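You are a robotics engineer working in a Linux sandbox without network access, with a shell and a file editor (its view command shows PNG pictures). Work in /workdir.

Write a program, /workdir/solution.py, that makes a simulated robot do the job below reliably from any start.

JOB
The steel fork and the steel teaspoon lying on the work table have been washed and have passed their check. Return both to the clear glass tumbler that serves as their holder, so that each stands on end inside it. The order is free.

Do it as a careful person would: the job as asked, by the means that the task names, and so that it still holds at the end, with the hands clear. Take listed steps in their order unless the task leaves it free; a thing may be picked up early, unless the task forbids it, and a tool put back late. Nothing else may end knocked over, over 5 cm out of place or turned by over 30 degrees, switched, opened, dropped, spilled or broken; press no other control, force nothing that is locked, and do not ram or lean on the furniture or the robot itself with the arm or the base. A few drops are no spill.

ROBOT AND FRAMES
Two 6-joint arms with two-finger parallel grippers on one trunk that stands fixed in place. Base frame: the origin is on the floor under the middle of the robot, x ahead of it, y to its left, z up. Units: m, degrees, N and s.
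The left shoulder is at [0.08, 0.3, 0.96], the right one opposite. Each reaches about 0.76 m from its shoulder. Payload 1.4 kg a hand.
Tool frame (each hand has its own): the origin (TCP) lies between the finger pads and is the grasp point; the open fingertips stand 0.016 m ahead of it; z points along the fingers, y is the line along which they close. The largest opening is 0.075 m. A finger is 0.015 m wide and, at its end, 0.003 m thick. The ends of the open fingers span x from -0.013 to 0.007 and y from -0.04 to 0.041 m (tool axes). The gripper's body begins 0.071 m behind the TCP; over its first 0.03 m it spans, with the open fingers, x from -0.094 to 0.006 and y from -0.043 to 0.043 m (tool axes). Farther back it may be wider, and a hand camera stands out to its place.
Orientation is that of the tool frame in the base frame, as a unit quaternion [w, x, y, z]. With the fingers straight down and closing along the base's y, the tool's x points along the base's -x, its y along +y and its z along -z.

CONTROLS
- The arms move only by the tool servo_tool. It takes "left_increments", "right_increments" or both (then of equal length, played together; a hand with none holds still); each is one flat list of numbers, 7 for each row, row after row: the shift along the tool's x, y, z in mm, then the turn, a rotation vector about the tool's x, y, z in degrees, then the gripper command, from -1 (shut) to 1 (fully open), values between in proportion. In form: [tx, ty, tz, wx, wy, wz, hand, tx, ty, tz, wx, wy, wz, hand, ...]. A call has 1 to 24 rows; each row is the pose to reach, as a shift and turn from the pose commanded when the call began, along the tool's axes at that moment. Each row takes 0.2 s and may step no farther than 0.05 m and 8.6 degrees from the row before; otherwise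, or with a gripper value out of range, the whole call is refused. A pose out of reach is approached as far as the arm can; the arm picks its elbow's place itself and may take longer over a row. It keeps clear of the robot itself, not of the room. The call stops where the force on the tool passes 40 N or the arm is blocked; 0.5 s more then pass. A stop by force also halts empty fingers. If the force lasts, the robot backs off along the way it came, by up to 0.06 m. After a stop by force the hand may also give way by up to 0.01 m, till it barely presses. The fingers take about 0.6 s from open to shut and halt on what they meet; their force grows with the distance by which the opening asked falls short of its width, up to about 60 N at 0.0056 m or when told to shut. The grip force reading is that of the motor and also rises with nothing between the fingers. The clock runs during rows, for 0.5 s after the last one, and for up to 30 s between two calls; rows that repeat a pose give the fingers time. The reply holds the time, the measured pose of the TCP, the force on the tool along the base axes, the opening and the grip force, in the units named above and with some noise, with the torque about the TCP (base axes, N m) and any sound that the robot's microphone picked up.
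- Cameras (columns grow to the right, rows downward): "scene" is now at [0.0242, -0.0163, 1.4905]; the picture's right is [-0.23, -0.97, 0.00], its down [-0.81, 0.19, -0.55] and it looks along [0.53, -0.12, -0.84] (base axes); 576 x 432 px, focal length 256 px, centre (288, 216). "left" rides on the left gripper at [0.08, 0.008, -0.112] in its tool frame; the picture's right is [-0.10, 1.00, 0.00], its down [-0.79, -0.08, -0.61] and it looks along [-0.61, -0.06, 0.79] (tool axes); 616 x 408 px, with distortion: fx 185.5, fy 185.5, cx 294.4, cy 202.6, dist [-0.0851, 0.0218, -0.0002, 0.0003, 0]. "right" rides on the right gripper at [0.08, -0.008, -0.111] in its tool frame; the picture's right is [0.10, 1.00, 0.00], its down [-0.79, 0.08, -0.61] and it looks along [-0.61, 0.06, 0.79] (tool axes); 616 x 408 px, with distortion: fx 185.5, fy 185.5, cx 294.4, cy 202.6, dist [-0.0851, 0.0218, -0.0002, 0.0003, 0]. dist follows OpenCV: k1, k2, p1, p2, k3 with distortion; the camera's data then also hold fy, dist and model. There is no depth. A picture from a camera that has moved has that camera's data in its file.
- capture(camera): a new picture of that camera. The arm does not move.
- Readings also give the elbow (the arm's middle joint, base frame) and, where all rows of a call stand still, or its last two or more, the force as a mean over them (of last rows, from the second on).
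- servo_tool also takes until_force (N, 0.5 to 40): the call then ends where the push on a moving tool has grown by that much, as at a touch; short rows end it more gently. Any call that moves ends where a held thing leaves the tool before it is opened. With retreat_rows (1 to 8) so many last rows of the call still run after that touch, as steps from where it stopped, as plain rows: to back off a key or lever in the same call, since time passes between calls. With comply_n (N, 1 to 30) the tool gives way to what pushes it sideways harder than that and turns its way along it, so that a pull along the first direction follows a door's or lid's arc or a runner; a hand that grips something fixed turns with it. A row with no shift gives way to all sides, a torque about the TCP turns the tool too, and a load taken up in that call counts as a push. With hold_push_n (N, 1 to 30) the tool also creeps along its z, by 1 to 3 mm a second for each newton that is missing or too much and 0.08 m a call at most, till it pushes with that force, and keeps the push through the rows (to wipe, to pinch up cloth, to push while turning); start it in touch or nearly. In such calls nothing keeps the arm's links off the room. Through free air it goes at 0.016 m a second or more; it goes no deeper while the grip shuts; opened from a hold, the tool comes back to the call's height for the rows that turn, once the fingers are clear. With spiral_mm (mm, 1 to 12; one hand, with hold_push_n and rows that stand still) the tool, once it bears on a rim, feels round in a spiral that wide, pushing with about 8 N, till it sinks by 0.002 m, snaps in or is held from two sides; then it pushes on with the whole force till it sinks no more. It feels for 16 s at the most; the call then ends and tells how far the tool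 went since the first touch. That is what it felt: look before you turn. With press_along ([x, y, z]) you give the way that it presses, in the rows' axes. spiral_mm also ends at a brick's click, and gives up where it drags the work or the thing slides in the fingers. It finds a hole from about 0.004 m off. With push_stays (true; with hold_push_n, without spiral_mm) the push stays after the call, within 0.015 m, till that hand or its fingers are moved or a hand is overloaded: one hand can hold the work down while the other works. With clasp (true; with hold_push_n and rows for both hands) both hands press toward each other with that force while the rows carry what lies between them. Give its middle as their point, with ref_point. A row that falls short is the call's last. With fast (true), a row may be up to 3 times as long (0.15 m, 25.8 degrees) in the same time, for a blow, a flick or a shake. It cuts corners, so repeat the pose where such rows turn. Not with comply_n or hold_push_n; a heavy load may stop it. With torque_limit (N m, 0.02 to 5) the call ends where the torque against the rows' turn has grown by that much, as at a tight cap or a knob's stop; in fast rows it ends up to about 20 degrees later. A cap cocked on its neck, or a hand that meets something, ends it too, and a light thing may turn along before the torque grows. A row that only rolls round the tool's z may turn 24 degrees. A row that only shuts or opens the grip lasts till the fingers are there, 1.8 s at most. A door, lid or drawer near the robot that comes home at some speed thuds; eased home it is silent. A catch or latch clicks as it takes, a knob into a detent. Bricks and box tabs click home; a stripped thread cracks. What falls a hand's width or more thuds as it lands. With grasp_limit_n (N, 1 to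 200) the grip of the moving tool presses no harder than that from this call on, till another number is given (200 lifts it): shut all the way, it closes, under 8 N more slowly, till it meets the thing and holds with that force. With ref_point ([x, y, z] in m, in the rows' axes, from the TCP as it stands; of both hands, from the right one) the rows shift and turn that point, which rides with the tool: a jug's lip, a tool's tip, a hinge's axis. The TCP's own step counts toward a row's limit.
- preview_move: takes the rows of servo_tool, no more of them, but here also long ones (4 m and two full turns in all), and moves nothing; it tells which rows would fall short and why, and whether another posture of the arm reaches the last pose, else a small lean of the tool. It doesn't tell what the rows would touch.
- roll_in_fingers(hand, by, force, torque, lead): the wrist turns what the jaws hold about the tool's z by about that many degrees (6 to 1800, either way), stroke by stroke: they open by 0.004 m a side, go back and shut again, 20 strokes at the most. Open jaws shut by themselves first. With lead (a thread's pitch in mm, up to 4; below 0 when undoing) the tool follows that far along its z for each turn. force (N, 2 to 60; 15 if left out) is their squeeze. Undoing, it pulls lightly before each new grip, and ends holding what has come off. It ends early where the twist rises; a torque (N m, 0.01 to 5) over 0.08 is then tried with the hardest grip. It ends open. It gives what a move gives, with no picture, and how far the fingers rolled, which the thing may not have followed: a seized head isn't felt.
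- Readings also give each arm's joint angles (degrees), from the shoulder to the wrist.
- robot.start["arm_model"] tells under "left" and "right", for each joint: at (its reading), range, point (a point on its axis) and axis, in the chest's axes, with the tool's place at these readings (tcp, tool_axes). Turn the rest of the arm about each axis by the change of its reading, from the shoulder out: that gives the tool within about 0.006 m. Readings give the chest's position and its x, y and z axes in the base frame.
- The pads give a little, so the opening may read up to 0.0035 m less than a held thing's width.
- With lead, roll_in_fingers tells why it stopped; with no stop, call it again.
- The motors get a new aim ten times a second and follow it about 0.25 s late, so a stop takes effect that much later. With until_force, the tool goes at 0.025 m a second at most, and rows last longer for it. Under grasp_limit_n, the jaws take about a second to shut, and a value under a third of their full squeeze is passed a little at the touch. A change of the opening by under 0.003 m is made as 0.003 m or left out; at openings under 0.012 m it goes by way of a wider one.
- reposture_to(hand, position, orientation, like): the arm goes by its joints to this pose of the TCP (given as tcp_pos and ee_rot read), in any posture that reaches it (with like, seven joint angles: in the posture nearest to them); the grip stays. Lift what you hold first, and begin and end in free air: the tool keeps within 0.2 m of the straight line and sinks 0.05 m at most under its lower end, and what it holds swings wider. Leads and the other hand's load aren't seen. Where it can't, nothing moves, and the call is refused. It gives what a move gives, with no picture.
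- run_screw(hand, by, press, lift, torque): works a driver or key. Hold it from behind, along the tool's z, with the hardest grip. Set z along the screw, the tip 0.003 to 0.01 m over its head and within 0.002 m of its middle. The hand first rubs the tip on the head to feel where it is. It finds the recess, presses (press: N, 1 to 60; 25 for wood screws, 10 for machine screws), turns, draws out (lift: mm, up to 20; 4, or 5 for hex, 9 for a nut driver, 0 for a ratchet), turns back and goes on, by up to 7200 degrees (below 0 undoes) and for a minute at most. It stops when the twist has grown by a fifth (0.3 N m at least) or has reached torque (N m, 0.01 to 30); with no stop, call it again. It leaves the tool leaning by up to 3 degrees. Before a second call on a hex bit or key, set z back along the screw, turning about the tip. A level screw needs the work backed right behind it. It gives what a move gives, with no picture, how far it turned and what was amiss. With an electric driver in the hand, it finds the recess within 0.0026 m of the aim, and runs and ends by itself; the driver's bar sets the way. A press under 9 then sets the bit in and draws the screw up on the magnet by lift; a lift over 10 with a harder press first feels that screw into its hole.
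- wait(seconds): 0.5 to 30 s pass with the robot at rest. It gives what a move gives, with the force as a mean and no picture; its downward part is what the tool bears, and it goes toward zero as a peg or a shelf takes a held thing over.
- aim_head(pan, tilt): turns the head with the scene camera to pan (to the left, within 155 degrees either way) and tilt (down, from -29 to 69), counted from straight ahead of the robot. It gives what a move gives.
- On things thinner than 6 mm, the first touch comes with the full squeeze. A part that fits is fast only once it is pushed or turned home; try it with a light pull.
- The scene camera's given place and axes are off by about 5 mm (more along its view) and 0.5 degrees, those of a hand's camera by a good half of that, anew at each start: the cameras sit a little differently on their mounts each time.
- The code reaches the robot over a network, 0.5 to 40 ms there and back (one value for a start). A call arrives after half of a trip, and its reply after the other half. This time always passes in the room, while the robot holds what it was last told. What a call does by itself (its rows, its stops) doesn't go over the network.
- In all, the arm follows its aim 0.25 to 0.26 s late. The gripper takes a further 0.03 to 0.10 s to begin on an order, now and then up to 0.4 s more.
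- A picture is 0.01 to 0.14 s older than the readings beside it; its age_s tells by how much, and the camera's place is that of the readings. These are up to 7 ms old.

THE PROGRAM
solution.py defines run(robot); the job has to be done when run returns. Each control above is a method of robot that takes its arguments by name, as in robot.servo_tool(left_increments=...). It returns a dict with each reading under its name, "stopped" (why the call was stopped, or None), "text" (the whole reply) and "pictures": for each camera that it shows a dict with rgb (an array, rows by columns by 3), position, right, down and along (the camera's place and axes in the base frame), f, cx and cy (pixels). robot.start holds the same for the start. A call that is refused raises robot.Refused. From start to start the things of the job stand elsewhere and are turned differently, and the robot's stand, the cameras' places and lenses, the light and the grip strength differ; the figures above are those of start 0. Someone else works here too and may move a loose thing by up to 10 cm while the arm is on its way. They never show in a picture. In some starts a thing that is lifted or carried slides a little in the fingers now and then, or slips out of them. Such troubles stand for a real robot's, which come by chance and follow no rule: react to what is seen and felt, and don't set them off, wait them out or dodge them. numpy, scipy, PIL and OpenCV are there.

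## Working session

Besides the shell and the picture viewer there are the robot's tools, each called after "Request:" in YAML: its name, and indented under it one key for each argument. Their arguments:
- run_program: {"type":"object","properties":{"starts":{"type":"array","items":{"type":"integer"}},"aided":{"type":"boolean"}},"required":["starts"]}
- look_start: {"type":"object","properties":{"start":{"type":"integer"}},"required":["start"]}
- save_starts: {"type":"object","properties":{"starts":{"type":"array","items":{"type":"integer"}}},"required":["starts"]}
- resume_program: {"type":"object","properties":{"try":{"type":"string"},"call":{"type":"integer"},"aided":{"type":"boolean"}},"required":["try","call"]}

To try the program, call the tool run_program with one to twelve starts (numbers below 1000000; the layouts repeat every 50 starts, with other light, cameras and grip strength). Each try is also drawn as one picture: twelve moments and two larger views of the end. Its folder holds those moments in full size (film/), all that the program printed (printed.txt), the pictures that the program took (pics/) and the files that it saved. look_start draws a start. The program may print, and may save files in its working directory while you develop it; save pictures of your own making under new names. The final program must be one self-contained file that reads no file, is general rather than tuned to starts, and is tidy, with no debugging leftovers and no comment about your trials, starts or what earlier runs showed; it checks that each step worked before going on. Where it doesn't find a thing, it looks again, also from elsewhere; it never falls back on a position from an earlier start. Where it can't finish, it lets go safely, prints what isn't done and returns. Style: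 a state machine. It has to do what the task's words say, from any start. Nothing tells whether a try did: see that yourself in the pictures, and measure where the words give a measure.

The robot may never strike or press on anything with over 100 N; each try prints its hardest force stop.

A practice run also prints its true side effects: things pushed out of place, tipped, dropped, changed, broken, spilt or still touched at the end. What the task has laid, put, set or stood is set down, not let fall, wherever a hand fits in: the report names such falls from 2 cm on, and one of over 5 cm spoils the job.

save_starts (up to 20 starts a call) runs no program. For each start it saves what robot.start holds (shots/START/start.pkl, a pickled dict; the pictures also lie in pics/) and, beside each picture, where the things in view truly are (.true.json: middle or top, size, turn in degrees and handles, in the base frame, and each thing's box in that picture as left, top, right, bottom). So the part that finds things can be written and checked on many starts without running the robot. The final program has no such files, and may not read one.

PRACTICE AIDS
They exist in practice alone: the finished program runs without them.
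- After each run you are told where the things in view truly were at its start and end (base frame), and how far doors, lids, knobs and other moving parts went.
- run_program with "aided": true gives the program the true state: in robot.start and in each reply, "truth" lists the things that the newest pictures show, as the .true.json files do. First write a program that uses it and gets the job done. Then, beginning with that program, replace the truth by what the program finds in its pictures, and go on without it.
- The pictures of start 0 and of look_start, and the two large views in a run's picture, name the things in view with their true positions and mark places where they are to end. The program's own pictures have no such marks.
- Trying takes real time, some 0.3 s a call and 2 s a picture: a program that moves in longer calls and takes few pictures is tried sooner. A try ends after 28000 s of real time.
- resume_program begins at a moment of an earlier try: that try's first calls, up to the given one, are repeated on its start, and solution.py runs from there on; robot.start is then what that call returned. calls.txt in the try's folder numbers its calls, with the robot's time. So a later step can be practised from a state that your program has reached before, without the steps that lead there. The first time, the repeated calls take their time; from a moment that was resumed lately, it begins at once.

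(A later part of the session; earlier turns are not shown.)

Request:
run_program:
  starts: [2]
  aided: true

```text
start 2: the program ran to its end; ended at 1831 s after 1290 calls; force stops 0; side effects: none; picture: runs/011_start2/film.png
truly, at the start (base frame, m): fork middle [0.482, 0.266, 0.911], turned -75.0 degrees; tumbler top [0.543, -0.05, 0.912], turned 87.0 degrees; teaspoon middle [0.374, -0.078, 0.907], turned 108.0 degrees; utensil drawer middle [0.506, -0.5, 0.768], slid to 0.0 (shut 0.0, open 0.34); cutlery drawer middle [0.506, 0.077, 0.768], slid to 0.0 (shut 0.0, open 0.34); tumbler middle [0.543, -0.05, 0.946], turned 87.0 degrees
truly, at the end (base frame, m): fork middle [0.482, 0.266, 0.911], turned -75.0 degrees; tumbler top [0.543, -0.05, 0.912], turned 87.0 degrees; teaspoon middle [0.444, -0.305, 0.908], turned -58.0 degrees; tumbler middle [0.543, -0.05, 0.946], turned 87.0 degrees; utensil drawer middle [0.506, -0.5, 0.768], slid to 0.0 (shut 0.0, open 0.34); little mustard dish middle [0.695, -0.457, 0.918], turned -91.0 degrees; heap of mustard middle [0.695, -0.456, 0.927]; wire clamp lever middle [0.741, -0.363, 0.982], turned to -0.0 degrees (shut 0.0, open 155.0); wire clamp bow middle [0.742, -0.367, 1.021], slid to 0.0015 (shut 0.0, open 0.009); clip-top mustard jar middle [0.75, -0.399, 0.957], turned -76.0 degrees; wooden jar lid middle [0.75, -0.4, 1.021], turned to -0.0 degrees (shut 0.0, open 125.0); burlap cloth middle [0.764, -0.421, 0.901], its own corners [[0.567, -0.314, 0.901], [0.717, -0.641, 0.901], [0.962, -0.528, 0.901], [0.815, -0.2, 0.901]], 100% lying open; cutlery drawer middle [0.506, 0.077, 0.768], slid to 0.0 (shut 0.0, open 0.34); frankfurter sausage middle [0.75, -0.503, 0.927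]; hot dog bun middle [0.756, -0.51, 0.931]
truly, parts that move: utensil drawer slides from 0 (shut) to 340 (open) mm: 0 at the start, 0 to 0 on the way, 0 at the end; cutlery drawer slides from 0 (shut) to 340 (open) mm: 0 at the start, 0 to 0 on the way, 0 at the end; wire clamp lever turns from 0 (shut) to 155 (open) degrees: -0 at the start, -0 to -0 on the way, -0 at the end; wire clamp bow slides from 0 (shut) to 9 (open) mm: 1.5 at the start, 1.5 to 1.5 on the way, 1.5 at the end; wooden jar lid turns from 0 (shut) to 125 (open) degrees: -0 at the start, -0 to -0 on the way, -0 at the end
oulder); short by 0.003 m and 4.0 degrees)']
   !! 1100 None None ['row 1 (row 1: joint 6 at its end (1 is at the shoulder); short by 0.0 m and 4.0 degrees)']
0.101 -5 -8 0 BAD pre 18 w 0.0 tilt 18 rel [-23.  51.   4.]
   !! 1115 None None ['row 2 (row 2: joint 6 at its end (1 is at the shoulder); short by 0.002 m and 5.0 degrees)']
   !! 1120 None None ['row 1 (row 1: joint 6 at its end (1 is at the shoulder); short by 0.003 m and 4.0 degrees)']
0.101 10 0 0 BAD pre 13 w 0.0 tilt 13 rel [-17.  76.   3.]
   !! 1133 None None ['row 2 (row 2: joint 6 at its end (1 is at the shoulder); short by 0.004 m and 6.0 degrees)']
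   !! 1138 None None ['row 1 (row 1: joint 6 at its end (1 is at the shoulder); short by 0.002 m and 4.0 degrees)']
0.101 10 0 0.006 BAD pre 13 w 0.0 tilt 13 rel [-43.  54.   7.]
   !! 1153 None None ['row 2 (row 2: joint 6 at its end (1 is at the shoulder); short by 0.003 m and 6.0 degrees)']
   !! 1159 None None ['row 1 (row 1: joint 6 at its end (1 is at the shoulder); short by 0.002 m and 4.0 degrees)']
0.101 10 0 -0.006 BAD pre 13 w 0.0 tilt 13 rel [-24.  63.   3.]
   !! 1174 None None ['row 2 (row 2: joint 6 at its end (1 is at the shoulder); short by 0.003 m and 6.0 degrees)']
   !! 1181 None None ['row 1 (row 1: joint 6 at its end (1 is at the shoulder); short by 0.002 m and 4.0 degrees)']
0.101 10 8 0 BAD pre 13 w 0.0 tilt 13 rel [-25.  56.  -0.]
   !! 1196 None None ['row 2 (row 2: joint 6 at its end (1 is at the shoulder); short by 0.003 m and 6.0 degrees)']
   !! 1201 None None ['row 1 (row 1: joint 6 at its end (1 is at the shoulder); short by 0.002 m and 4.0 degrees)']
0.101 10 -8 0 BAD pre 5 w 0.0 tilt 5 rel [-30.  60.   9.]
   !! 1217 None None ['row 2 (row 2: joint 6 at its end (1 is at the shoulder); short by 0.003 m and 6.0 degrees)']
   !! 1222 None None ['row 1 (row 1: joint 6 at its end (1 is at the shoulder); short by 0.002 m and 3.0 degrees)']
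0.101 22 0 0 BAD pre 18 w 0.0 tilt 18 rel [-28.  47.   7.]
   !! 1266 None None ['row 4 (row 4: joint 6 at its end (1 is at the shoulder); short by 0.007 m and 1.0 degrees)']
   !! 1269 None None ['row 2 (row 2: joint 6 at its end (1 is at the shoulder); short by 0.002 m and 5.0 degrees)']
0.101 22 0 0.006 OK  pre 18 w 7.1 tilt 10 rel [3. 1. 2.]
0.101 22 0 -0.006 BAD pre 5 w 0.0 tilt 3 rel [ 7. -5. 15.]
   !! 1288 None None ['row 2 (row 2: joint 6 at its end (1 is at the shoulder); short by 0.003 m and 6.0 degrees)']
0.101 22 8 0 OK  pre 0 w 7.1 tilt 20 rel [ 3.  3. 12.]
flipped
```

```bash
cd /workdir && grep -v '!!' runs/011_start2/printed.txt; sed -n 1,60p runs/011_start2/calls_log.txt | cut -c1-130,190-290
```

```text
0.088 -5 0 0 BAD pre 18 w 0.0 tilt 18 rel [-31.  44.  -1.]
0.088 -5 0 0.006 BAD pre 18 w 0.0 tilt 0 rel [-3. 22. -0.]
0.088 -5 0 -0.006 BAD pre 13 w 0.0 tilt 13 rel [-23.  49.  -1.]
0.088 -5 8 0 BAD pre 13 w 0.0 tilt 13 rel [-21.  47.  -8.]
0.088 -5 -8 0 BAD pre 18 w 0.0 tilt 18 rel [-20.  43.   4.]
0.088 10 0 0 BAD pre 13 w 0.0 tilt 13 rel [-27.  69.   7.]
0.088 10 0 0.006 BAD pre 18 w 0.0 tilt 0 rel [-3. 17. 17.]
0.088 10 0 -0.006 BAD pre 5 w 0.0 tilt 1 rel [-10.  19.  11.]
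0.088 10 8 0 BAD pre 5 w 0.0 tilt 5 rel [-22.  54.  -0.]
0.088 10 -8 0 BAD pre 18 w 0.0 tilt 18 rel [-15.  61.   7.]
0.088 22 0 0 BAD pre 18 w 0.0 tilt 18 rel [-24.  30.   6.]
0.088 22 0 0.006 BAD pre 13 w 0.0 tilt 13 rel [-35. -48.  12.]
0.088 22 0 -0.006 BAD pre 13 w 0.0 tilt 0 rel [-23.  41.  10.]
0.088 22 8 0 BAD pre 13 w 0.0 tilt 18 rel [-7. 33.  8.]
0.088 22 -8 0 BAD pre 18 w 0.0 tilt 13 rel [ 9. 32. 14.]
0.095 -5 0 0 BAD pre 13 w 0.0 tilt 5 rel [-22.  44.  -2.]
0.095 -5 0 0.006 BAD pre 13 w 0.0 tilt 13 rel [ 2. 34. -4.]
0.095 -5 0 -0.006 BAD pre 18 w 0.0 tilt 13 rel [-9. 40. -2.]
0.095 -5 8 0 BAD pre 13 w 0.0 tilt 13 rel [-27.  52.  -7.]
0.095 -5 -8 0 BAD pre 13 w 0.0 tilt 13 rel [-15.  44.   3.]
0.095 10 0 0 BAD pre 18 w 0.0 tilt 18 rel [-19.  68.   0.]
0.095 10 0 0.006 BAD pre 18 w 1.9 tilt 94 rel [-2. -1. -2.]
0.095 10 0 -0.006 BAD pre 18 w 0.0 tilt 0 rel [ 3.  2. 15.]
0.095 10 8 0 OK  pre 0 w 6.8 tilt 27 rel [ 5.  3. -0.]
0.095 10 -8 0 BAD pre 5 w 0.0 tilt 5 rel [-34. -64.   4.]
0.095 22 0 0 BAD pre 13 w 0.0 tilt 13 rel [-41.  50.   8.]
0.095 22 0 0.006 BAD pre 13 w 1.5 tilt 87 rel [6. 4. 1.]
0.095 22 0 -0.006 BAD pre 18 w 0.0 tilt 18 rel [-14. -36.  11.]
0.095 22 8 0 BAD pre 13 w 0.0 tilt 13 rel [-33.  59.   4.]
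0.095 22 -8 0 BAD pre 18 w 1.5 tilt 84 rel [ 2. -2. -1.]
0.101 -5 0 0 OK  pre 18 w 6.8 tilt 15 rel [ 1. -0. -2.]
0.101 -5 0 0.006 BAD pre 5 w 0.0 tilt 5 rel [-30. -51.   3.]
0.101 -5 0 -0.006 BAD pre 13 w 0.0 tilt 13 rel [-27.  59.  -0.]
0.101 -5 8 0 BAD pre 5 w 0.0 tilt 5 rel [-31.  61.  -5.]
0.101 -5 -8 0 BAD pre 18 w 0.0 tilt 18 rel [-23.  51.   4.]
0.101 10 0 0 BAD pre 13 w 0.0 tilt 13 rel [-17.  76.   3.]
0.101 10 0 0.006 BAD pre 13 w 0.0 tilt 13 rel [-43.  54.   7.]
0.101 10 0 -0.006 BAD pre 13 w 0.0 tilt 13 rel [-24.  63.   3.]
0.101 10 8 0 BAD pre 13 w 0.0 tilt 13 rel [-25.  56.  -0.]
0.101 10 -8 0 BAD pre 5 w 0.0 tilt 5 rel [-30.  60.   9.]
0.101 22 0 0 BAD pre 18 w 0.0 tilt 18 rel [-28.  47.   7.]
0.101 22 0 0.006 OK  pre 18 w 7.1 tilt 10 rel [3. 1. 2.]
0.101 22 0 -0.006 BAD pre 5 w 0.0 tilt 3 rel [ 7. -5. 15.]
0.101 22 8 0 OK  pre 0 w 7.1 tilt 20 rel [ 3.  3. 12.]
flipped
1 left 13 3.2 [0.2455, 0.5175, 1.0795] [2.0, 0.5, 3.6] 0.075 0.1 None [] [('f', [0.482, 0.266, 0.911], -75.0, 0, [0.9, 0.922]), (', -0.05, 0.912]
2 right 13 6.5 [0.2446, -0.5183, 1.0796] [0.2, 1.3, -1.8] 0.075 0.0 None [] [('f', [0.482, 0.266, 0.911], -75.0, 0, [0.9, 0.922]),543, -0.05, 0.912]
3 aim_head {'pan': 0, 'tilt': 48}
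4 capture {'camera': 'scene'}
5 right 24 13.1 [0.3703, -0.1674, 0.9762] [-4.1, -1.7, -1.4] 0.036 0.1 None [] [('f', [0.482, 0.266, 0.911], -75.0, 0, [0.9, 0.922[0.543, -0.05, 0.912]
6 right 4 14.4 [0.3761, -0.0871, 0.9394] [-4.7, -4.5, -2.0] 0.036 0.1 None [] [('f', [0.482, 0.266, 0.911], -75.0, 0, [0.9, 0.922]0.543, -0.05, 0.912]
7 right 3 15.5 [0.377, -0.0852, 0.9272] [-0.4, 0.0, 1.9] 0.036 0.0 None [] [('f', [0.482, 0.266, 0.911], -75.0, 0, [0.9, 0.922]), .543, -0.05, 0.912]
8 right 1 16.2 [0.3775, -0.0847, 0.9235] [2.9, 0.6, 3.0] 0.036 0.1 None [] [('f', [0.482, 0.266, 0.911], -75.0, 0, [0.9, 0.922]), 0.543, -0.05, 0.912]
9 right 1 16.9 [0.3781, -0.0849, 0.9217] [3.7, 1.3, 5.7] 0.036 0.0 None [] [('f', [0.482, 0.266, 0.911], -75.0, 0, [0.9, 0.922]), .543, -0.05, 0.912]
10 right 1 17.6 [0.378, -0.0845, 0.9214] [4.4, 2.9, 8.1] 0.036 0.1 None [] [('f', [0.482, 0.266, 0.911], -75.0, 0, [0.9, 0.922]), 0.543, -0.05, 0.912]
11 right 5 20.3 [0.3788, -0.0847, 0.9209] [1.0, 1.8, 4.6] 0.0 40.4 None [] [('f', [0.482, 0.266, 0.911], -75.0, 0, [0.9, 0.922]), .543, -0.05, 0.912]
12 right 4 21.6 [0.3755, -0.0871, 0.937] [-2.7, -2.5, -1.5] 0.0 40.6 None [] [('f', [0.482, 0.266, 0.911], -75.0, 0, [0.9, 0.922])[0.543, -0.05, 0.912]
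13 right 3 22.9 [0.3759, -0.0866, 0.937] [-1.0, -0.3, -0.1] 0.0301 0.1 None [] [('f', [0.482, 0.266, 0.911], -75.0, 0, [0.9, 0.922] [0.543, -0.05, 0.912]
14 right 2 23.8 [0.3757, -0.0866, 0.9542] [-5.1, -3.7, -3.2] 0.0301 0.1 None [] [('f', [0.482, 0.266, 0.911], -75.0, 0, [0.9, 0.92)] [0.543, -0.05, 0.912]
15 right 7 25.8 [0.3508, -0.1668, 0.9345] [4.9, 2.9, 1.6] 0.036 0.1 None [] [('f', [0.482, 0.266, 0.911], -75.0, 0, [0.9, 0.922]),0.543, -0.05, 0.912]
16 right 3 26.9 [0.3507, -0.1668, 0.9218] [2.5, 1.4, 1.3] 0.036 0.0 None [] [('f', [0.482, 0.266, 0.911], -75.0, 0, [0.9, 0.922]),0.543, -0.05, 0.912]
17 right 1 27.6 [0.3505, -0.1671, 0.9199] [0.9, 1.1, 3.1] 0.036 0.0 None [] [('f', [0.482, 0.266, 0.911], -75.0, 0, [0.9, 0.922]),0.543, -0.05, 0.912]
18 right 1 28.4 [0.3506, -0.1671, 0.9197] [2.8, 2.1, 6.0] 0.036 0.1 None [] [('f', [0.482, 0.266, 0.911], -75.0, 0, [0.9, 0.922]),0.543, -0.05, 0.912]
19 right 1 29.1 [0.3506, -0.167, 0.9194] [3.5, 2.4, 9.1] 0.036 0.0 None [] [('f', [0.482, 0.266, 0.911], -75.0, 0, [0.9, 0.922]), .543, -0.05, 0.912]
20 right 5 31.8 [0.3576, -0.1671, 0.9187] [-1.1, 0.3, 3.8] 0.0053 33.2 None [] [('f', [0.482, 0.266, 0.911], -75.0, 0, [0.9, 0.922] [0.543, -0.05, 0.912]
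21 right 4 33.6 [0.3499, -0.17, 0.9334] [-0.8, -0.7, -1.7] 0.0022 30.9 None [] [('f', [0.482, 0.266, 0.911], -75.0, 0, [0.9, 0.922] [0.543, -0.05, 0.912]
22 right 3 34.7 [0.3516, -0.1694, 0.9235] [1.5, 1.8, 1.9] 0.0022 30.6 None [] [('f', [0.482, 0.266, 0.911], -75.0, 0, [0.9, 0.922][0.543, -0.05, 0.912]
23 right 3 36.0 [0.3512, -0.1689, 0.9235] [-1.0, -0.3, 1.5] 0.0301 0.0 None [] [('f', [0.482, 0.266, 0.911], -75.0, 0, [0.9, 0.922 [0.543, -0.05, 0.912]
24 right 2 36.9 [0.3498, -0.1694, 0.9363] [-1.2, 0.1, -2.9] 0.0301 0.1 None [] [('f', [0.482, 0.266, 0.911], -75.0, 0, [0.9, 0.922 [0.543, -0.05, 0.912]
25 right 5 38.5 [0.3458, -0.1709, 0.9361] [4.2, 1.5, 1.3] 0.0363 0.0 None [] [('f', [0.482, 0.266, 0.911], -75.0, 0, [0.9, 0.922])0.543, -0.05, 0.912]
26 right 3 39.6 [0.3444, -0.1719, 0.9228] [1.8, 0.2, 1.4] 0.0363 0.0 None [] [('f', [0.482, 0.266, 0.911], -75.0, 0, [0.9, 0.922])0.543, -0.05, 0.912]
27 right 1 40.3 [0.3435, -0.1719, 0.9196] [2.5, 0.9, 2.4] 0.0363 0.0 None [] [('f', [0.482, 0.266, 0.911], -75.0, 0, [0.9, 0.922])0.543, -0.05, 0.912]
28 right 1 41.0 [0.3438, -0.1724, 0.9195] [4.7, 2.2, 6.2] 0.036 0.0 None [] [('f', [0.482, 0.266, 0.911], -75.0, 0, [0.9, 0.922]),.543, -0.05, 0.912]
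29 right 1 41.7 [0.3437, -0.1721, 0.9191] [2.0, 1.3, 6.6] 0.036 0.0 None [] [('f', [0.482, 0.266, 0.911], -75.0, 0, [0.9, 0.922]),.543, -0.05, 0.912]
30 right 5 44.5 [0.3514, -0.1697, 0.919] [0.8, -0.1, 5.0] 0.0056 32.8 None [] [('f', [0.482, 0.266, 0.911], -75.0, 0, [0.9, 0.922] [0.543, -0.05, 0.912]
31 right 4 45.8 [0.3424, -0.1741, 0.9335] [-0.7, -1.3, -1.5] 0.0056 32.2 None [] [('f', [0.482, 0.266, 0.911], -75.0, 0, [0.9, 0.9])] [0.543, -0.05, 0.912]
32 right 16 49.6 [0.4622, -0.2195, 0.9383] [1.6, 1.3, -0.9] 0.0056 32.0 None [] [('f', [0.482, 0.266, 0.911], -75.0, 0, [0.9, 0.92)] [0.543, -0.05, 0.912]
33 right 3 50.7 [0.4636, -0.2193, 0.9205] [2.5, 1.1, 3.2] 0.0056 32.3 None [] [('f', [0.482, 0.266, 0.911], -75.0, 0, [0.9, 0.922] [0.543, -0.05, 0.912]
34 right 3 52.0 [0.4636, -0.2198, 0.9205] [0.8, 0.4, 1.1] 0.0298 0.1 None [] [('f', [0.482, 0.266, 0.911], -75.0, 0, [0.9, 0.922])543, -0.05, 0.912]
35 right 2 53.0 [0.4622, -0.2205, 0.9337] [-3.3, 0.1, -1.4] 0.0298 0.0 None [] [('f', [0.482, 0.266, 0.911], -75.0, 0, [0.9, 0.9220.543, -0.05, 0.912]
36 right 2 53.9 [0.4666, -0.2182, 0.939] [-4.7, -0.8, -2.2] 0.0357 0.1 None [] [('f', [0.482, 0.266, 0.911], -75.0, 0, [0.9, 0.9220.543, -0.05, 0.912]
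37 right 3 55.0 [0.4679, -0.2177, 0.9264] [0.4, -0.1, 1.3] 0.0357 0.1 None [] [('f', [0.482, 0.266, 0.911], -75.0, 0, [0.9, 0.922].543, -0.05, 0.912]
38 right 1 55.8 [0.4683, -0.2178, 0.9229] [0.5, 0.7, 2.3] 0.0357 0.0 None [] [('f', [0.482, 0.266, 0.911], -75.0, 0, [0.9, 0.922])543, -0.05, 0.912]
39 right 1 56.5 [0.4673, -0.2182, 0.9188] [0.8, 0.3, 2.1] 0.0357 0.1 None [] [('f', [0.482, 0.266, 0.911], -75.0, 0, [0.9, 0.922])543, -0.05, 0.912]
40 right 1 57.2 [0.4673, -0.2179, 0.9184] [1.1, 0.0, 4.8] 0.0357 0.1 None [] [('f', [0.482, 0.266, 0.911], -75.0, 0, [0.9, 0.922])543, -0.05, 0.912]
41 right 1 57.9 [0.4674, -0.2177, 0.9181] [2.1, -0.6, 6.7] 0.0357 0.0 None [] [('f', [0.482, 0.266, 0.911], -75.0, 0, [0.9, 0.922].543, -0.05, 0.912]
42 right 5 60.6 [0.4691, -0.2225, 0.9179] [-0.2, -1.5, 4.1] 0.0022 33.3 None [] [('f', [0.482, 0.266, 0.911], -75.0, 0, [0.9, 0.92)] [0.543, -0.05, 0.912]
43 right 5 62.1 [0.4666, -0.2205, 0.9387] [-6.4, -2.7, -3.0] 0.0022 33.5 None [] [('f', [0.482, 0.266, 0.911], -75.0, 0, [0.9, 0.9] [0.543, -0.05, 0.912]
44 right 3 63.2 [0.4683, -0.2199, 0.926] [1.0, -0.7, 1.2] 0.0022 32.8 None [] [('f', [0.482, 0.266, 0.911], -75.0, 0, [0.9, 0.922].543, -0.05, 0.912]
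45 right 3 64.5 [0.4681, -0.2196, 0.9245] [1.1, -1.2, 1.2] 0.0301 0.0 None [] [('f', [0.482, 0.266, 0.911], -75.0, 0, [0.9, 0.922]0.543, -0.05, 0.912]
46 right 2 65.4 [0.4661, -0.2199, 0.9394] [-6.6, -2.9, -2.3] 0.0301 0.1 None [] [('f', [0.482, 0.266, 0.911], -75.0, 0, [0.9, 0.92)] [0.543, -0.05, 0.912]
47 right 6 67.2 [0.4656, -0.2203, 0.9358] [-0.5, 0.3, 0.8] 0.0363 0.0 None [] [('f', [0.482, 0.266, 0.911], -75.0, 0, [0.9, 0.922] [0.543, -0.05, 0.912]
48 right 3 68.3 [0.4639, -0.2205, 0.92] [-1.9, -0.2, -0.2] 0.0363 0.1 None [] [('f', [0.482, 0.266, 0.911], -75.0, 0, [0.9, 0.922] [0.543, -0.05, 0.912]
49 right 1 69.0 [0.4644, -0.2205, 0.9195] [4.3, -0.6, 3.7] 0.0363 0.0 None [] [('f', [0.482, 0.266, 0.911], -75.0, 0, [0.9, 0.922] [0.543, -0.05, 0.912]
50 right 1 69.8 [0.4644, -0.2205, 0.9193] [7.0, 1.1, 6.0] 0.036 0.1 None [] [('f', [0.482, 0.266, 0.911], -75.0, 0, [0.9, 0.922]),0.543, -0.05, 0.912]
51 right 1 70.5 [0.4644, -0.2206, 0.919] [7.3, 0.6, 7.4] 0.036 0.1 None [] [('f', [0.482, 0.266, 0.911], -75.0, 0, [0.9, 0.922]), .543, -0.05, 0.912]
52 right 5 73.2 [0.4683, -0.2223, 0.9184] [0.6, -0.1, 4.4] 0.0056 32.1 None [] [('f', [0.482, 0.266, 0.911], -75.0, 0, [0.9, 0.922] [0.543, -0.05, 0.912]
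53 right 4 74.5 [0.4625, -0.2209, 0.9354] [-8.5, -2.8, -2.5] 0.0056 32.2 None [] [('f', [0.482, 0.266, 0.911], -75.0, 0, [0.9, 0.9])] [0.543, -0.05, 0.912]
54 right 9 76.8 [0.4618, -0.2202, 0.9394] [-8.3, -1.8, -2.7] 0.0056 32.6 None [] [('f', [0.482, 0.266, 0.911], -75.0, 0, [0.9, 0.9)] [0.543, -0.05, 0.912]
55 right 3 77.9 [0.4647, -0.2197, 0.9199] [0.3, 0.6, 1.8] 0.0056 32.1 None [] [('f', [0.482, 0.266, 0.911], -75.0, 0, [0.9, 0.922] [0.543, -0.05, 0.912]
56 right 3 79.2 [0.4642, -0.2166, 0.9188] [1.0, 2.1, 1.7] 0.0295 0.1 None [] [('f', [0.482, 0.266, 0.911], -75.0, 0, [0.9, 0.922])[0.543, -0.05, 0.912]
57 right 2 80.2 [0.4616, -0.2194, 0.9313] [-4.2, 0.0, -2.1] 0.0295 0.0 None [] [('f', [0.482, 0.266, 0.911], -75.0, 0, [0.9, 0.922] [0.543, -0.05, 0.912]
58 right 22 85.1 [0.4273, -0.188, 0.9446] [3.2, 0.0, 2.1] 0.0357 0.0 None [] [('f', [0.482, 0.266, 0.911], -75.0, 0, [0.9, 0.922])[0.543, -0.05, 0.912]
59 right 16 86.0 [0.4271, -0.1907, 0.9423] [0.5, 1.1, 1.8] 0.0357 0.0 None [('right hand out of reach, approached as far as the arlder); short by 0.002 m and 6.0 degrees)')] [('f', [0.482, 0.266, 0.911], -75.0, 0, [0.9, 0.922]), ('
60 right 1 86.7 [0.4268, -0.1907, 0.9387] [0.9, 1.4, 2.5] 0.0357 0.1 None [] [('f', [0.482, 0.266, 0.911], -75.0, 0, [0.9, 0.922])[0.543, -0.05, 0.912]
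```

```bash
cd /workdir && cat > dev/show.py <<'E'
import pickle,sys,numpy as np
from scipy.spatial.transform import Rotation as Ro
np.set_printoptions(precision=4,suppress=True,linewidth=220)
L=pickle.load(open(sys.argv[1]+'/log.pkl','rb')); a,b=int(sys.argv[2]),int(sys.argv[3]); nm=sys.argv[4] if len(sys.argv)>4 else 'teaspoon'
n=0
for k,kw,r in L:
    if k in('mark','start'): continue
    n+=1
    if a<=n<=b and k=='servo_tool':
        h='left' if 'left_increments' in kw else 'right'; t=[t for t in r.get('truth',[]) if t['name']==nm and 'centre' in t]
        w,x,y,z=r[h+'_ee_rot']; R=Ro.from_quat([x,y,z,w]).as_matrix(); p=np.array(r[h+'_tcp_pos'])
        print(n,h[0],len(kw[h+'_increments'])//7,'tip',(p+.016*R[:,2]).round(4),'z',R[:,2].round(2),'xaz',round(np.degrees(np.arctan2(R[1,0],R[0,0]))),'w',r[h+'_width'],r[h+'_finger_force'],*( [t[0]['centre'],t[0]['yaw'],t[0]['tilt'],t[0]['handles']] if t else []))
E
python3 dev/show.py runs/011_start2 5 90
```

```text
5 r 24 tip [ 0.3717 -0.1642  0.9606] z [ 0.09  0.2  -0.98] xaz -91 w 0.036 0.1 [0.374, -0.081, 0.907] 108.0 0 [[0.381, -0.1, 0.907]]
6 r 4 tip [ 0.3754 -0.0844  0.9236] z [-0.05  0.17 -0.98] xaz -73 w 0.036 0.1 [0.384, -0.159, 0.907] 109.0 0 [[0.39, -0.178, 0.907]]
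7 r 3 tip [ 0.3764 -0.0825  0.9114] z [-0.04  0.17 -0.98] xaz -73 w 0.036 0.0 [0.382, -0.16, 0.907] 109.0 13 [[0.389, -0.178, 0.907]]
8 r 1 tip [ 0.3769 -0.082   0.9077] z [-0.04  0.17 -0.98] xaz -73 w 0.036 0.1 [0.381, -0.158, 0.916] 109.0 17 [[0.388, -0.176, 0.919]]
9 r 1 tip [ 0.3775 -0.0822  0.9059] z [-0.04  0.17 -0.98] xaz -73 w 0.036 0.0 [0.381, -0.157, 0.921] 109.0 21 [[0.387, -0.175, 0.926]]
10 r 1 tip [ 0.3774 -0.0817  0.9057] z [-0.04  0.17 -0.98] xaz -73 w 0.036 0.1 [0.381, -0.156, 0.922] 109.0 22 [[0.387, -0.174, 0.928]]
11 r 5 tip [ 0.3783 -0.0819  0.9052] z [-0.03  0.17 -0.98] xaz -72 w 0.0 40.4 [0.368, -0.149, 0.943] 84.0 63 [[0.366, -0.164, 0.955]]
12 r 4 tip [ 0.3747 -0.0846  0.9212] z [-0.05  0.16 -0.99] xaz -72 w 0.0 40.6 [0.352, -0.162, 0.907] 74.0 18 [[0.347, -0.181, 0.907]]
13 r 3 tip [ 0.3751 -0.084   0.9212] z [-0.05  0.16 -0.99] xaz -72 w 0.0301 0.1 [0.352, -0.162, 0.907] 74.0 18 [[0.347, -0.181, 0.907]]
14 r 2 tip [ 0.3749 -0.0841  0.9384] z [-0.05  0.16 -0.99] xaz -72 w 0.0301 0.1 [0.352, -0.162, 0.907] 74.0 18 [[0.347, -0.181, 0.907]]
15 r 7 tip [ 0.3514 -0.1641  0.9187] z [ 0.04  0.17 -0.99] xaz -106 w 0.036 0.1 [0.352, -0.162, 0.907] 74.0 18 [[0.347, -0.181, 0.907]]
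16 r 3 tip [ 0.3514 -0.1641  0.906 ] z [ 0.04  0.17 -0.98] xaz -106 w 0.036 0.0 [0.352, -0.162, 0.907] 74.0 18 [[0.347, -0.181, 0.907]]
17 r 1 tip [ 0.3512 -0.1644  0.9041] z [ 0.05  0.17 -0.98] xaz -106 w 0.036 0.0 [0.352, -0.162, 0.907] 74.0 18 [[0.347, -0.181, 0.907]]
18 r 1 tip [ 0.3513 -0.1644  0.9039] z [ 0.05  0.17 -0.98] xaz -106 w 0.036 0.1 [0.352, -0.162, 0.907] 74.0 18 [[0.347, -0.181, 0.907]]
19 r 1 tip [ 0.3514 -0.1642  0.9037] z [ 0.05  0.17 -0.98] xaz -106 w 0.036 0.0 [0.352, -0.162, 0.907] 74.0 18 [[0.347, -0.181, 0.907]]
20 r 5 tip [ 0.359  -0.1644  0.903 ] z [ 0.09  0.17 -0.98] xaz -105 w 0.0053 33.2 [0.358, -0.163, 0.908] 77.0 28 [[0.353, -0.182, 0.908]]
21 r 4 tip [ 0.3506 -0.1675  0.9176] z [ 0.04  0.16 -0.99] xaz -106 w 0.0022 30.9 [0.347, -0.166, 0.924] 82.0 95 [[0.345, -0.185, 0.922]]
22 r 3 tip [ 0.3525 -0.1668  0.9077] z [ 0.06  0.16 -0.98] xaz -106 w 0.0022 30.6 [0.35, -0.165, 0.914] 82.0 95 [[0.347, -0.184, 0.912]]
23 r 3 tip [ 0.3521 -0.1663  0.9077] z [ 0.06  0.16 -0.99] xaz -106 w 0.0301 0.0 [0.342, -0.164, 0.907] 95.0 5 [[0.344, -0.183, 0.907]]
24 r 2 tip [ 0.3505 -0.1669  0.9205] z [ 0.04  0.16 -0.99] xaz -106 w 0.0301 0.1 [0.342, -0.164, 0.907] 95.0 5 [[0.344, -0.183, 0.907]]
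25 r 5 tip [ 0.3456 -0.1682  0.9203] z [-0.01  0.17 -0.99] xaz -85 w 0.0363 0.0 [0.342, -0.164, 0.907] 95.0 5 [[0.344, -0.183, 0.907]]
26 r 3 tip [ 0.3443 -0.1692  0.907 ] z [-0.01  0.17 -0.99] xaz -85 w 0.0363 0.0 [0.342, -0.164, 0.907] 95.0 5 [[0.344, -0.183, 0.907]]
27 r 1 tip [ 0.3434 -0.1692  0.9038] z [-0.01  0.17 -0.99] xaz -85 w 0.0363 0.0 [0.342, -0.164, 0.907] 95.0 5 [[0.344, -0.183, 0.907]]
28 r 1 tip [ 0.3437 -0.1697  0.9037] z [-0.01  0.17 -0.99] xaz -85 w 0.036 0.0 [0.342, -0.164, 0.907] 95.0 5 [[0.344, -0.183, 0.907]]
29 r 1 tip [ 0.3437 -0.1694  0.9033] z [-0.    0.17 -0.99] xaz -85 w 0.036 0.0 [0.342, -0.164, 0.907] 95.0 5 [[0.344, -0.183, 0.907]]
30 r 5 tip [ 0.3519 -0.1668  0.9033] z [ 0.03  0.18 -0.98] xaz -85 w 0.0056 32.8 [0.349, -0.163, 0.907] 97.0 19 [[0.351, -0.182, 0.907]]
31 r 4 tip [ 0.3421 -0.1716  0.9177] z [-0.02  0.16 -0.99] xaz -85 w 0.0056 32.2 [0.339, -0.167, 0.921] 97.0 22 [[0.342, -0.186, 0.922]]
32 r 16 tip [ 0.4649 -0.219   0.9225] z [ 0.17  0.03 -0.98] xaz -169 w 0.0056 32.0 [0.473, -0.217, 0.927] 13.0 21 [[0.454, -0.222, 0.928]]
33 r 3 tip [ 0.4664 -0.2188  0.9048] z [ 0.18  0.03 -0.98] xaz -169 w 0.0056 32.3 [0.474, -0.217, 0.909] 13.0 21 [[0.455, -0.222, 0.91]]
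34 r 3 tip [ 0.4664 -0.2192  0.9048] z [ 0.18  0.03 -0.98] xaz -169 w 0.0298 0.1 [0.473, -0.215, 0.907] 13.0 0 [[0.455, -0.219, 0.907]]
35 r 2 tip [ 0.4649 -0.22    0.9179] z [ 0.17  0.03 -0.98] xaz -170 w 0.0298 0.0 [0.473, -0.215, 0.907] 13.0 0 [[0.455, -0.219, 0.907]]
36 r 2 tip [ 0.4694 -0.2176  0.9233] z [ 0.17  0.04 -0.98] xaz -168 w 0.0357 0.1 [0.473, -0.215, 0.907] 13.0 0 [[0.455, -0.219, 0.907]]
37 r 3 tip [ 0.4708 -0.2171  0.9107] z [ 0.18  0.04 -0.98] xaz -168 w 0.0357 0.1 [0.473, -0.215, 0.907] 13.0 0 [[0.455, -0.219, 0.907]]
38 r 1 tip [ 0.4712 -0.2172  0.9072] z [ 0.18  0.04 -0.98] xaz -168 w 0.0357 0.0 [0.473, -0.215, 0.907] 13.0 0 [[0.455, -0.219, 0.907]]
39 r 1 tip [ 0.4702 -0.2176  0.9031] z [ 0.18  0.04 -0.98] xaz -168 w 0.0357 0.1 [0.473, -0.215, 0.907] 13.0 0 [[0.455, -0.219, 0.907]]
40 r 1 tip [ 0.4702 -0.2173  0.9027] z [ 0.18  0.04 -0.98] xaz -168 w 0.0357 0.1 [0.473, -0.215, 0.907] 13.0 0 [[0.455, -0.219, 0.907]]
41 r 1 tip [ 0.4703 -0.2171  0.9024] z [ 0.18  0.04 -0.98] xaz -168 w 0.0357 0.0 [0.473, -0.215, 0.907] 13.0 0 [[0.455, -0.219, 0.907]]
42 r 5 tip [ 0.4722 -0.2222  0.9022] z [ 0.2   0.02 -0.98] xaz -167 w 0.0022 33.3 [0.475, -0.223, 0.911] 21.0 91 [[0.457, -0.23, 0.91]]
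43 r 5 tip [ 0.4694 -0.2201  0.923 ] z [ 0.18  0.02 -0.98] xaz -167 w 0.0022 33.5 [0.473, -0.22, 0.932] 21.0 92 [[0.455, -0.227, 0.93]]
44 r 3 tip [ 0.4712 -0.2195  0.9103] z [ 0.18  0.03 -0.98] xaz -167 w 0.0022 32.8 [0.474, -0.22, 0.919] 21.0 92 [[0.456, -0.226, 0.918]]
45 r 3 tip [ 0.471  -0.2192  0.9088] z [ 0.18  0.03 -0.98] xaz -167 w 0.0301 0.0 [0.47, -0.214, 0.907] 42.0 8 [[0.455, -0.227, 0.907]]
46 r 2 tip [ 0.4688 -0.2195  0.9236] z [ 0.17  0.03 -0.98] xaz -167 w 0.0301 0.1 [0.469, -0.214, 0.907] 42.0 13 [[0.455, -0.227, 0.907]]
47 r 6 tip [ 0.4677 -0.2186  0.92  ] z [ 0.13  0.11 -0.99] xaz -139 w 0.0363 0.0 [0.469, -0.214, 0.907] 42.0 13 [[0.455, -0.227, 0.907]]
48 r 3 tip [ 0.4659 -0.2188  0.9042] z [ 0.12  0.11 -0.99] xaz -139 w 0.0363 0.1 [0.469, -0.214, 0.907] 42.0 13 [[0.455, -0.227, 0.907]]
49 r 1 tip [ 0.4664 -0.2188  0.9037] z [ 0.12  0.1  -0.99] xaz -139 w 0.0363 0.0 [0.469, -0.214, 0.907] 42.0 13 [[0.455, -0.227, 0.907]]
50 r 1 tip [ 0.4665 -0.2188  0.9035] z [ 0.13  0.11 -0.99] xaz -139 w 0.036 0.1 [0.469, -0.214, 0.907] 42.0 13 [[0.455, -0.227, 0.907]]
51 r 1 tip [ 0.4665 -0.2189  0.9032] z [ 0.13  0.11 -0.99] xaz -139 w 0.036 0.1 [0.469, -0.214, 0.907] 42.0 13 [[0.455, -0.227, 0.907]]
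52 r 5 tip [ 0.4708 -0.2207  0.9027] z [ 0.15  0.1  -0.98] xaz -138 w 0.0056 32.1 [0.474, -0.219, 0.907] 43.0 17 [[0.46, -0.232, 0.907]]
53 r 4 tip [ 0.4646 -0.2192  0.9196] z [ 0.13  0.1  -0.99] xaz -138 w 0.0056 32.2 [0.469, -0.218, 0.924] 43.0 19 [[0.455, -0.231, 0.924]]
54 r 9 tip [ 0.4646 -0.2197  0.9237] z [ 0.17  0.03 -0.98] xaz -170 w 0.0056 32.6 [0.47, -0.219, 0.928] 12.0 19 [[0.451, -0.223, 0.929]]
55 r 3 tip [ 0.4675 -0.2192  0.9042] z [ 0.18  0.03 -0.98] xaz -170 w 0.0056 32.1 [0.473, -0.218, 0.909] 12.0 19 [[0.454, -0.222, 0.909]]
56 r 3 tip [ 0.467  -0.2158  0.9031] z [ 0.18  0.05 -0.98] xaz -170 w 0.0295 0.1 [0.473, -0.218, 0.907] 12.0 18 [[0.454, -0.223, 0.907]]
57 r 2 tip [ 0.4642 -0.2188  0.9155] z [ 0.17  0.03 -0.99] xaz -170 w 0.0295 0.0 [0.473, -0.218, 0.907] 12.0 18 [[0.454, -0.223, 0.907]]
58 r 22 tip [ 0.4262 -0.1883  0.9286] z [-0.07 -0.02 -1.  ] xaz 75 w 0.0357 0.0 [0.473, -0.218, 0.907] 12.0 18 [[0.454, -0.223, 0.907]]
59 r 16 tip [ 0.4259 -0.1909  0.9263] z [-0.07 -0.01 -1.  ] xaz 73 w 0.0357 0.0 [0.473, -0.218, 0.907] 12.0 18 [[0.454, -0.223, 0.907]]
60 r 1 tip [ 0.4256 -0.1909  0.9227] z [-0.07 -0.01 -1.  ] xaz 73 w 0.0357 0.1 [0.473, -0.218, 0.907] 12.0 18 [[0.454, -0.223, 0.907]]
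61 r 1 tip [ 0.426  -0.1911  0.9198] z [-0.07 -0.01 -1.  ] xaz 73 w 0.0357 0.1 [0.473, -0.218, 0.907] 12.0 18 [[0.454, -0.223, 0.907]]
62 r 1 tip [ 0.4254 -0.191   0.9151] z [-0.07 -0.01 -1.  ] xaz 73 w 0.0357 0.0 [0.473, -0.218, 0.907] 12.0 18 [[0.454, -0.223, 0.907]]
63 r 1 tip [ 0.4257 -0.1909  0.912 ] z [-0.07 -0.02 -1.  ] xaz 73 w 0.0357 0.1 [0.473, -0.218, 0.907] 12.0 18 [[0.454, -0.223, 0.907]]
64 r 1 tip [ 0.4259 -0.1921  0.9077] z [-0.07 -0.02 -1.  ] xaz 73 w 0.0357 0.0 [0.473, -0.218, 0.907] 12.0 18 [[0.454, -0.223, 0.907]]
65 r 1 tip [ 0.4253 -0.1924  0.9035] z [-0.07 -0.01 -1.  ] xaz 73 w 0.0357 0.1 [0.473, -0.218, 0.907] 12.0 18 [[0.454, -0.223, 0.907]]
66 r 1 tip [ 0.4268 -0.192   0.9019] z [-0.07 -0.01 -1.  ] xaz 73 w 0.0357 0.0 [0.473, -0.218, 0.907] 12.0 18 [[0.454, -0.223, 0.907]]
67 r 1 tip [ 0.4272 -0.192   0.9015] z [-0.07 -0.01 -1.  ] xaz 73 w 0.0357 0.1 [0.473, -0.218, 0.907] 12.0 18 [[0.454, -0.223, 0.907]]
68 r 1 tip [ 0.4269 -0.191   0.9014] z [-0.07 -0.01 -1.  ] xaz 73 w 0.0353 0.0 [0.473, -0.218, 0.907] 12.0 18 [[0.454, -0.223, 0.907]]
69 r 5 tip [ 0.4345 -0.1916  0.8997] z [-0.04 -0.01 -1.  ] xaz 73 w 0.0 21.7 [0.473, -0.218, 0.907] 12.0 18 [[0.454, -0.223, 0.907]]
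70 r 16 tip [ 0.4344 -0.1919  0.8997] z [-0.04 -0.01 -1.  ] xaz 73 w 0.0 21.8 [0.473, -0.218, 0.907] 12.0 18 [[0.454, -0.223, 0.907]]
71 r 3 tip [ 0.4228 -0.1886  0.9017] z [-0.08  0.01 -1.  ] xaz 73 w 0.0298 0.0 [0.473, -0.218, 0.907] 12.0 18 [[0.454, -0.223, 0.907]]
72 r 2 tip [ 0.4252 -0.1914  0.9075] z [-0.09 -0.   -1.  ] xaz 73 w 0.0301 0.0 [0.473, -0.218, 0.907] 12.0 18 [[0.454, -0.223, 0.907]]
73 r 22 tip [ 0.4615 -0.2218  0.9097] z [ 0.13  0.03 -0.99] xaz -169 w 0.036 0.0 [0.473, -0.218, 0.907] 12.0 18 [[0.454, -0.223, 0.907]]
74 r 2 tip [ 0.4635 -0.2215  0.9022] z [ 0.14  0.03 -0.99] xaz -168 w 0.036 0.0 [0.473, -0.218, 0.907] 12.0 18 [[0.454, -0.223, 0.907]]
75 r 1 tip [ 0.4636 -0.2218  0.9018] z [ 0.15  0.03 -0.99] xaz -169 w 0.036 0.1 [0.473, -0.218, 0.907] 12.0 18 [[0.454, -0.223, 0.907]]
76 r 1 tip [ 0.4633 -0.2212  0.9014] z [ 0.15  0.04 -0.99] xaz -168 w 0.036 0.0 [0.473, -0.218, 0.907] 12.0 18 [[0.454, -0.223, 0.907]]
77 r 1 tip [ 0.4634 -0.2216  0.9012] z [ 0.15  0.04 -0.99] xaz -169 w 0.036 0.1 [0.473, -0.218, 0.907] 12.0 18 [[0.454, -0.223, 0.907]]
78 r 1 tip [ 0.4632 -0.2212  0.901 ] z [ 0.16  0.04 -0.99] xaz -168 w 0.036 0.1 [0.473, -0.218, 0.907] 12.0 18 [[0.454, -0.223, 0.907]]
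79 r 5 tip [ 0.4655 -0.2285  0.9007] z [ 0.17  0.01 -0.98] xaz -168 w 0.0022 33.0 [0.476, -0.228, 0.912] 21.0 89 [[0.457, -0.234, 0.91]]
80 r 5 tip [ 0.4611 -0.2244  0.9081] z [ 0.13  0.02 -0.99] xaz -168 w 0.0022 32.7 [0.472, -0.223, 0.918] 20.0 91 [[0.454, -0.229, 0.916]]
81 r 3 tip [ 0.4627 -0.2238  0.9011] z [ 0.14  0.02 -0.99] xaz -168 w 0.0022 33.1 [0.473, -0.222, 0.911] 20.0 93 [[0.455, -0.229, 0.91]]
82 r 3 tip [ 0.461  -0.2218  0.9024] z [ 0.13  0.03 -0.99] xaz -168 w 0.0301 0.1 [0.468, -0.21, 0.907] 25.0 0 [[0.45, -0.218, 0.907]]
83 r 2 tip [ 0.461  -0.2203  0.91  ] z [ 0.13  0.03 -0.99] xaz -168 w 0.0301 0.0 [0.468, -0.21, 0.907] 25.0 0 [[0.45, -0.218, 0.907]]
84 r 4 tip [ 0.4564 -0.2153  0.9034] z [ 0.1   0.06 -0.99] xaz -156 w 0.036 0.1 [0.468, -0.21, 0.907] 25.0 0 [[0.45, -0.218, 0.907]]
85 r 3 tip [ 0.4577 -0.215   0.9023] z [ 0.12  0.06 -0.99] xaz -156 w 0.036 0.1 [0.468, -0.21, 0.907] 25.0 0 [[0.45, -0.218, 0.907]]
86 r 1 tip [ 0.4577 -0.2149  0.902 ] z [ 0.13  0.07 -0.99] xaz -156 w 0.036 0.0 [0.468, -0.21, 0.907] 25.0 0 [[0.45, -0.218, 0.907]]
87 r 1 tip [ 0.4577 -0.215   0.9018] z [ 0.13  0.07 -0.99] xaz -156 w 0.036 0.1 [0.468, -0.21, 0.907] 25.0 0 [[0.45, -0.218, 0.907]]
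88 r 1 tip [ 0.4579 -0.2146  0.9015] z [ 0.14  0.07 -0.99] xaz -156 w 0.036 0.0 [0.468, -0.21, 0.907] 25.0 0 [[0.45, -0.218, 0.907]]
89 r 1 tip [ 0.458  -0.2147  0.9012] z [ 0.14  0.07 -0.99] xaz -156 w 0.036 0.0 [0.468, -0.21, 0.907] 25.0 0 [[0.45, -0.218, 0.907]]
90 r 5 tip [ 0.4623 -0.2234  0.9008] z [ 0.17  0.03 -0.99] xaz -155 w 0.0056 29.1 [0.473, -0.221, 0.908] 28.0 31 [[0.456, -0.23, 0.908]]
```

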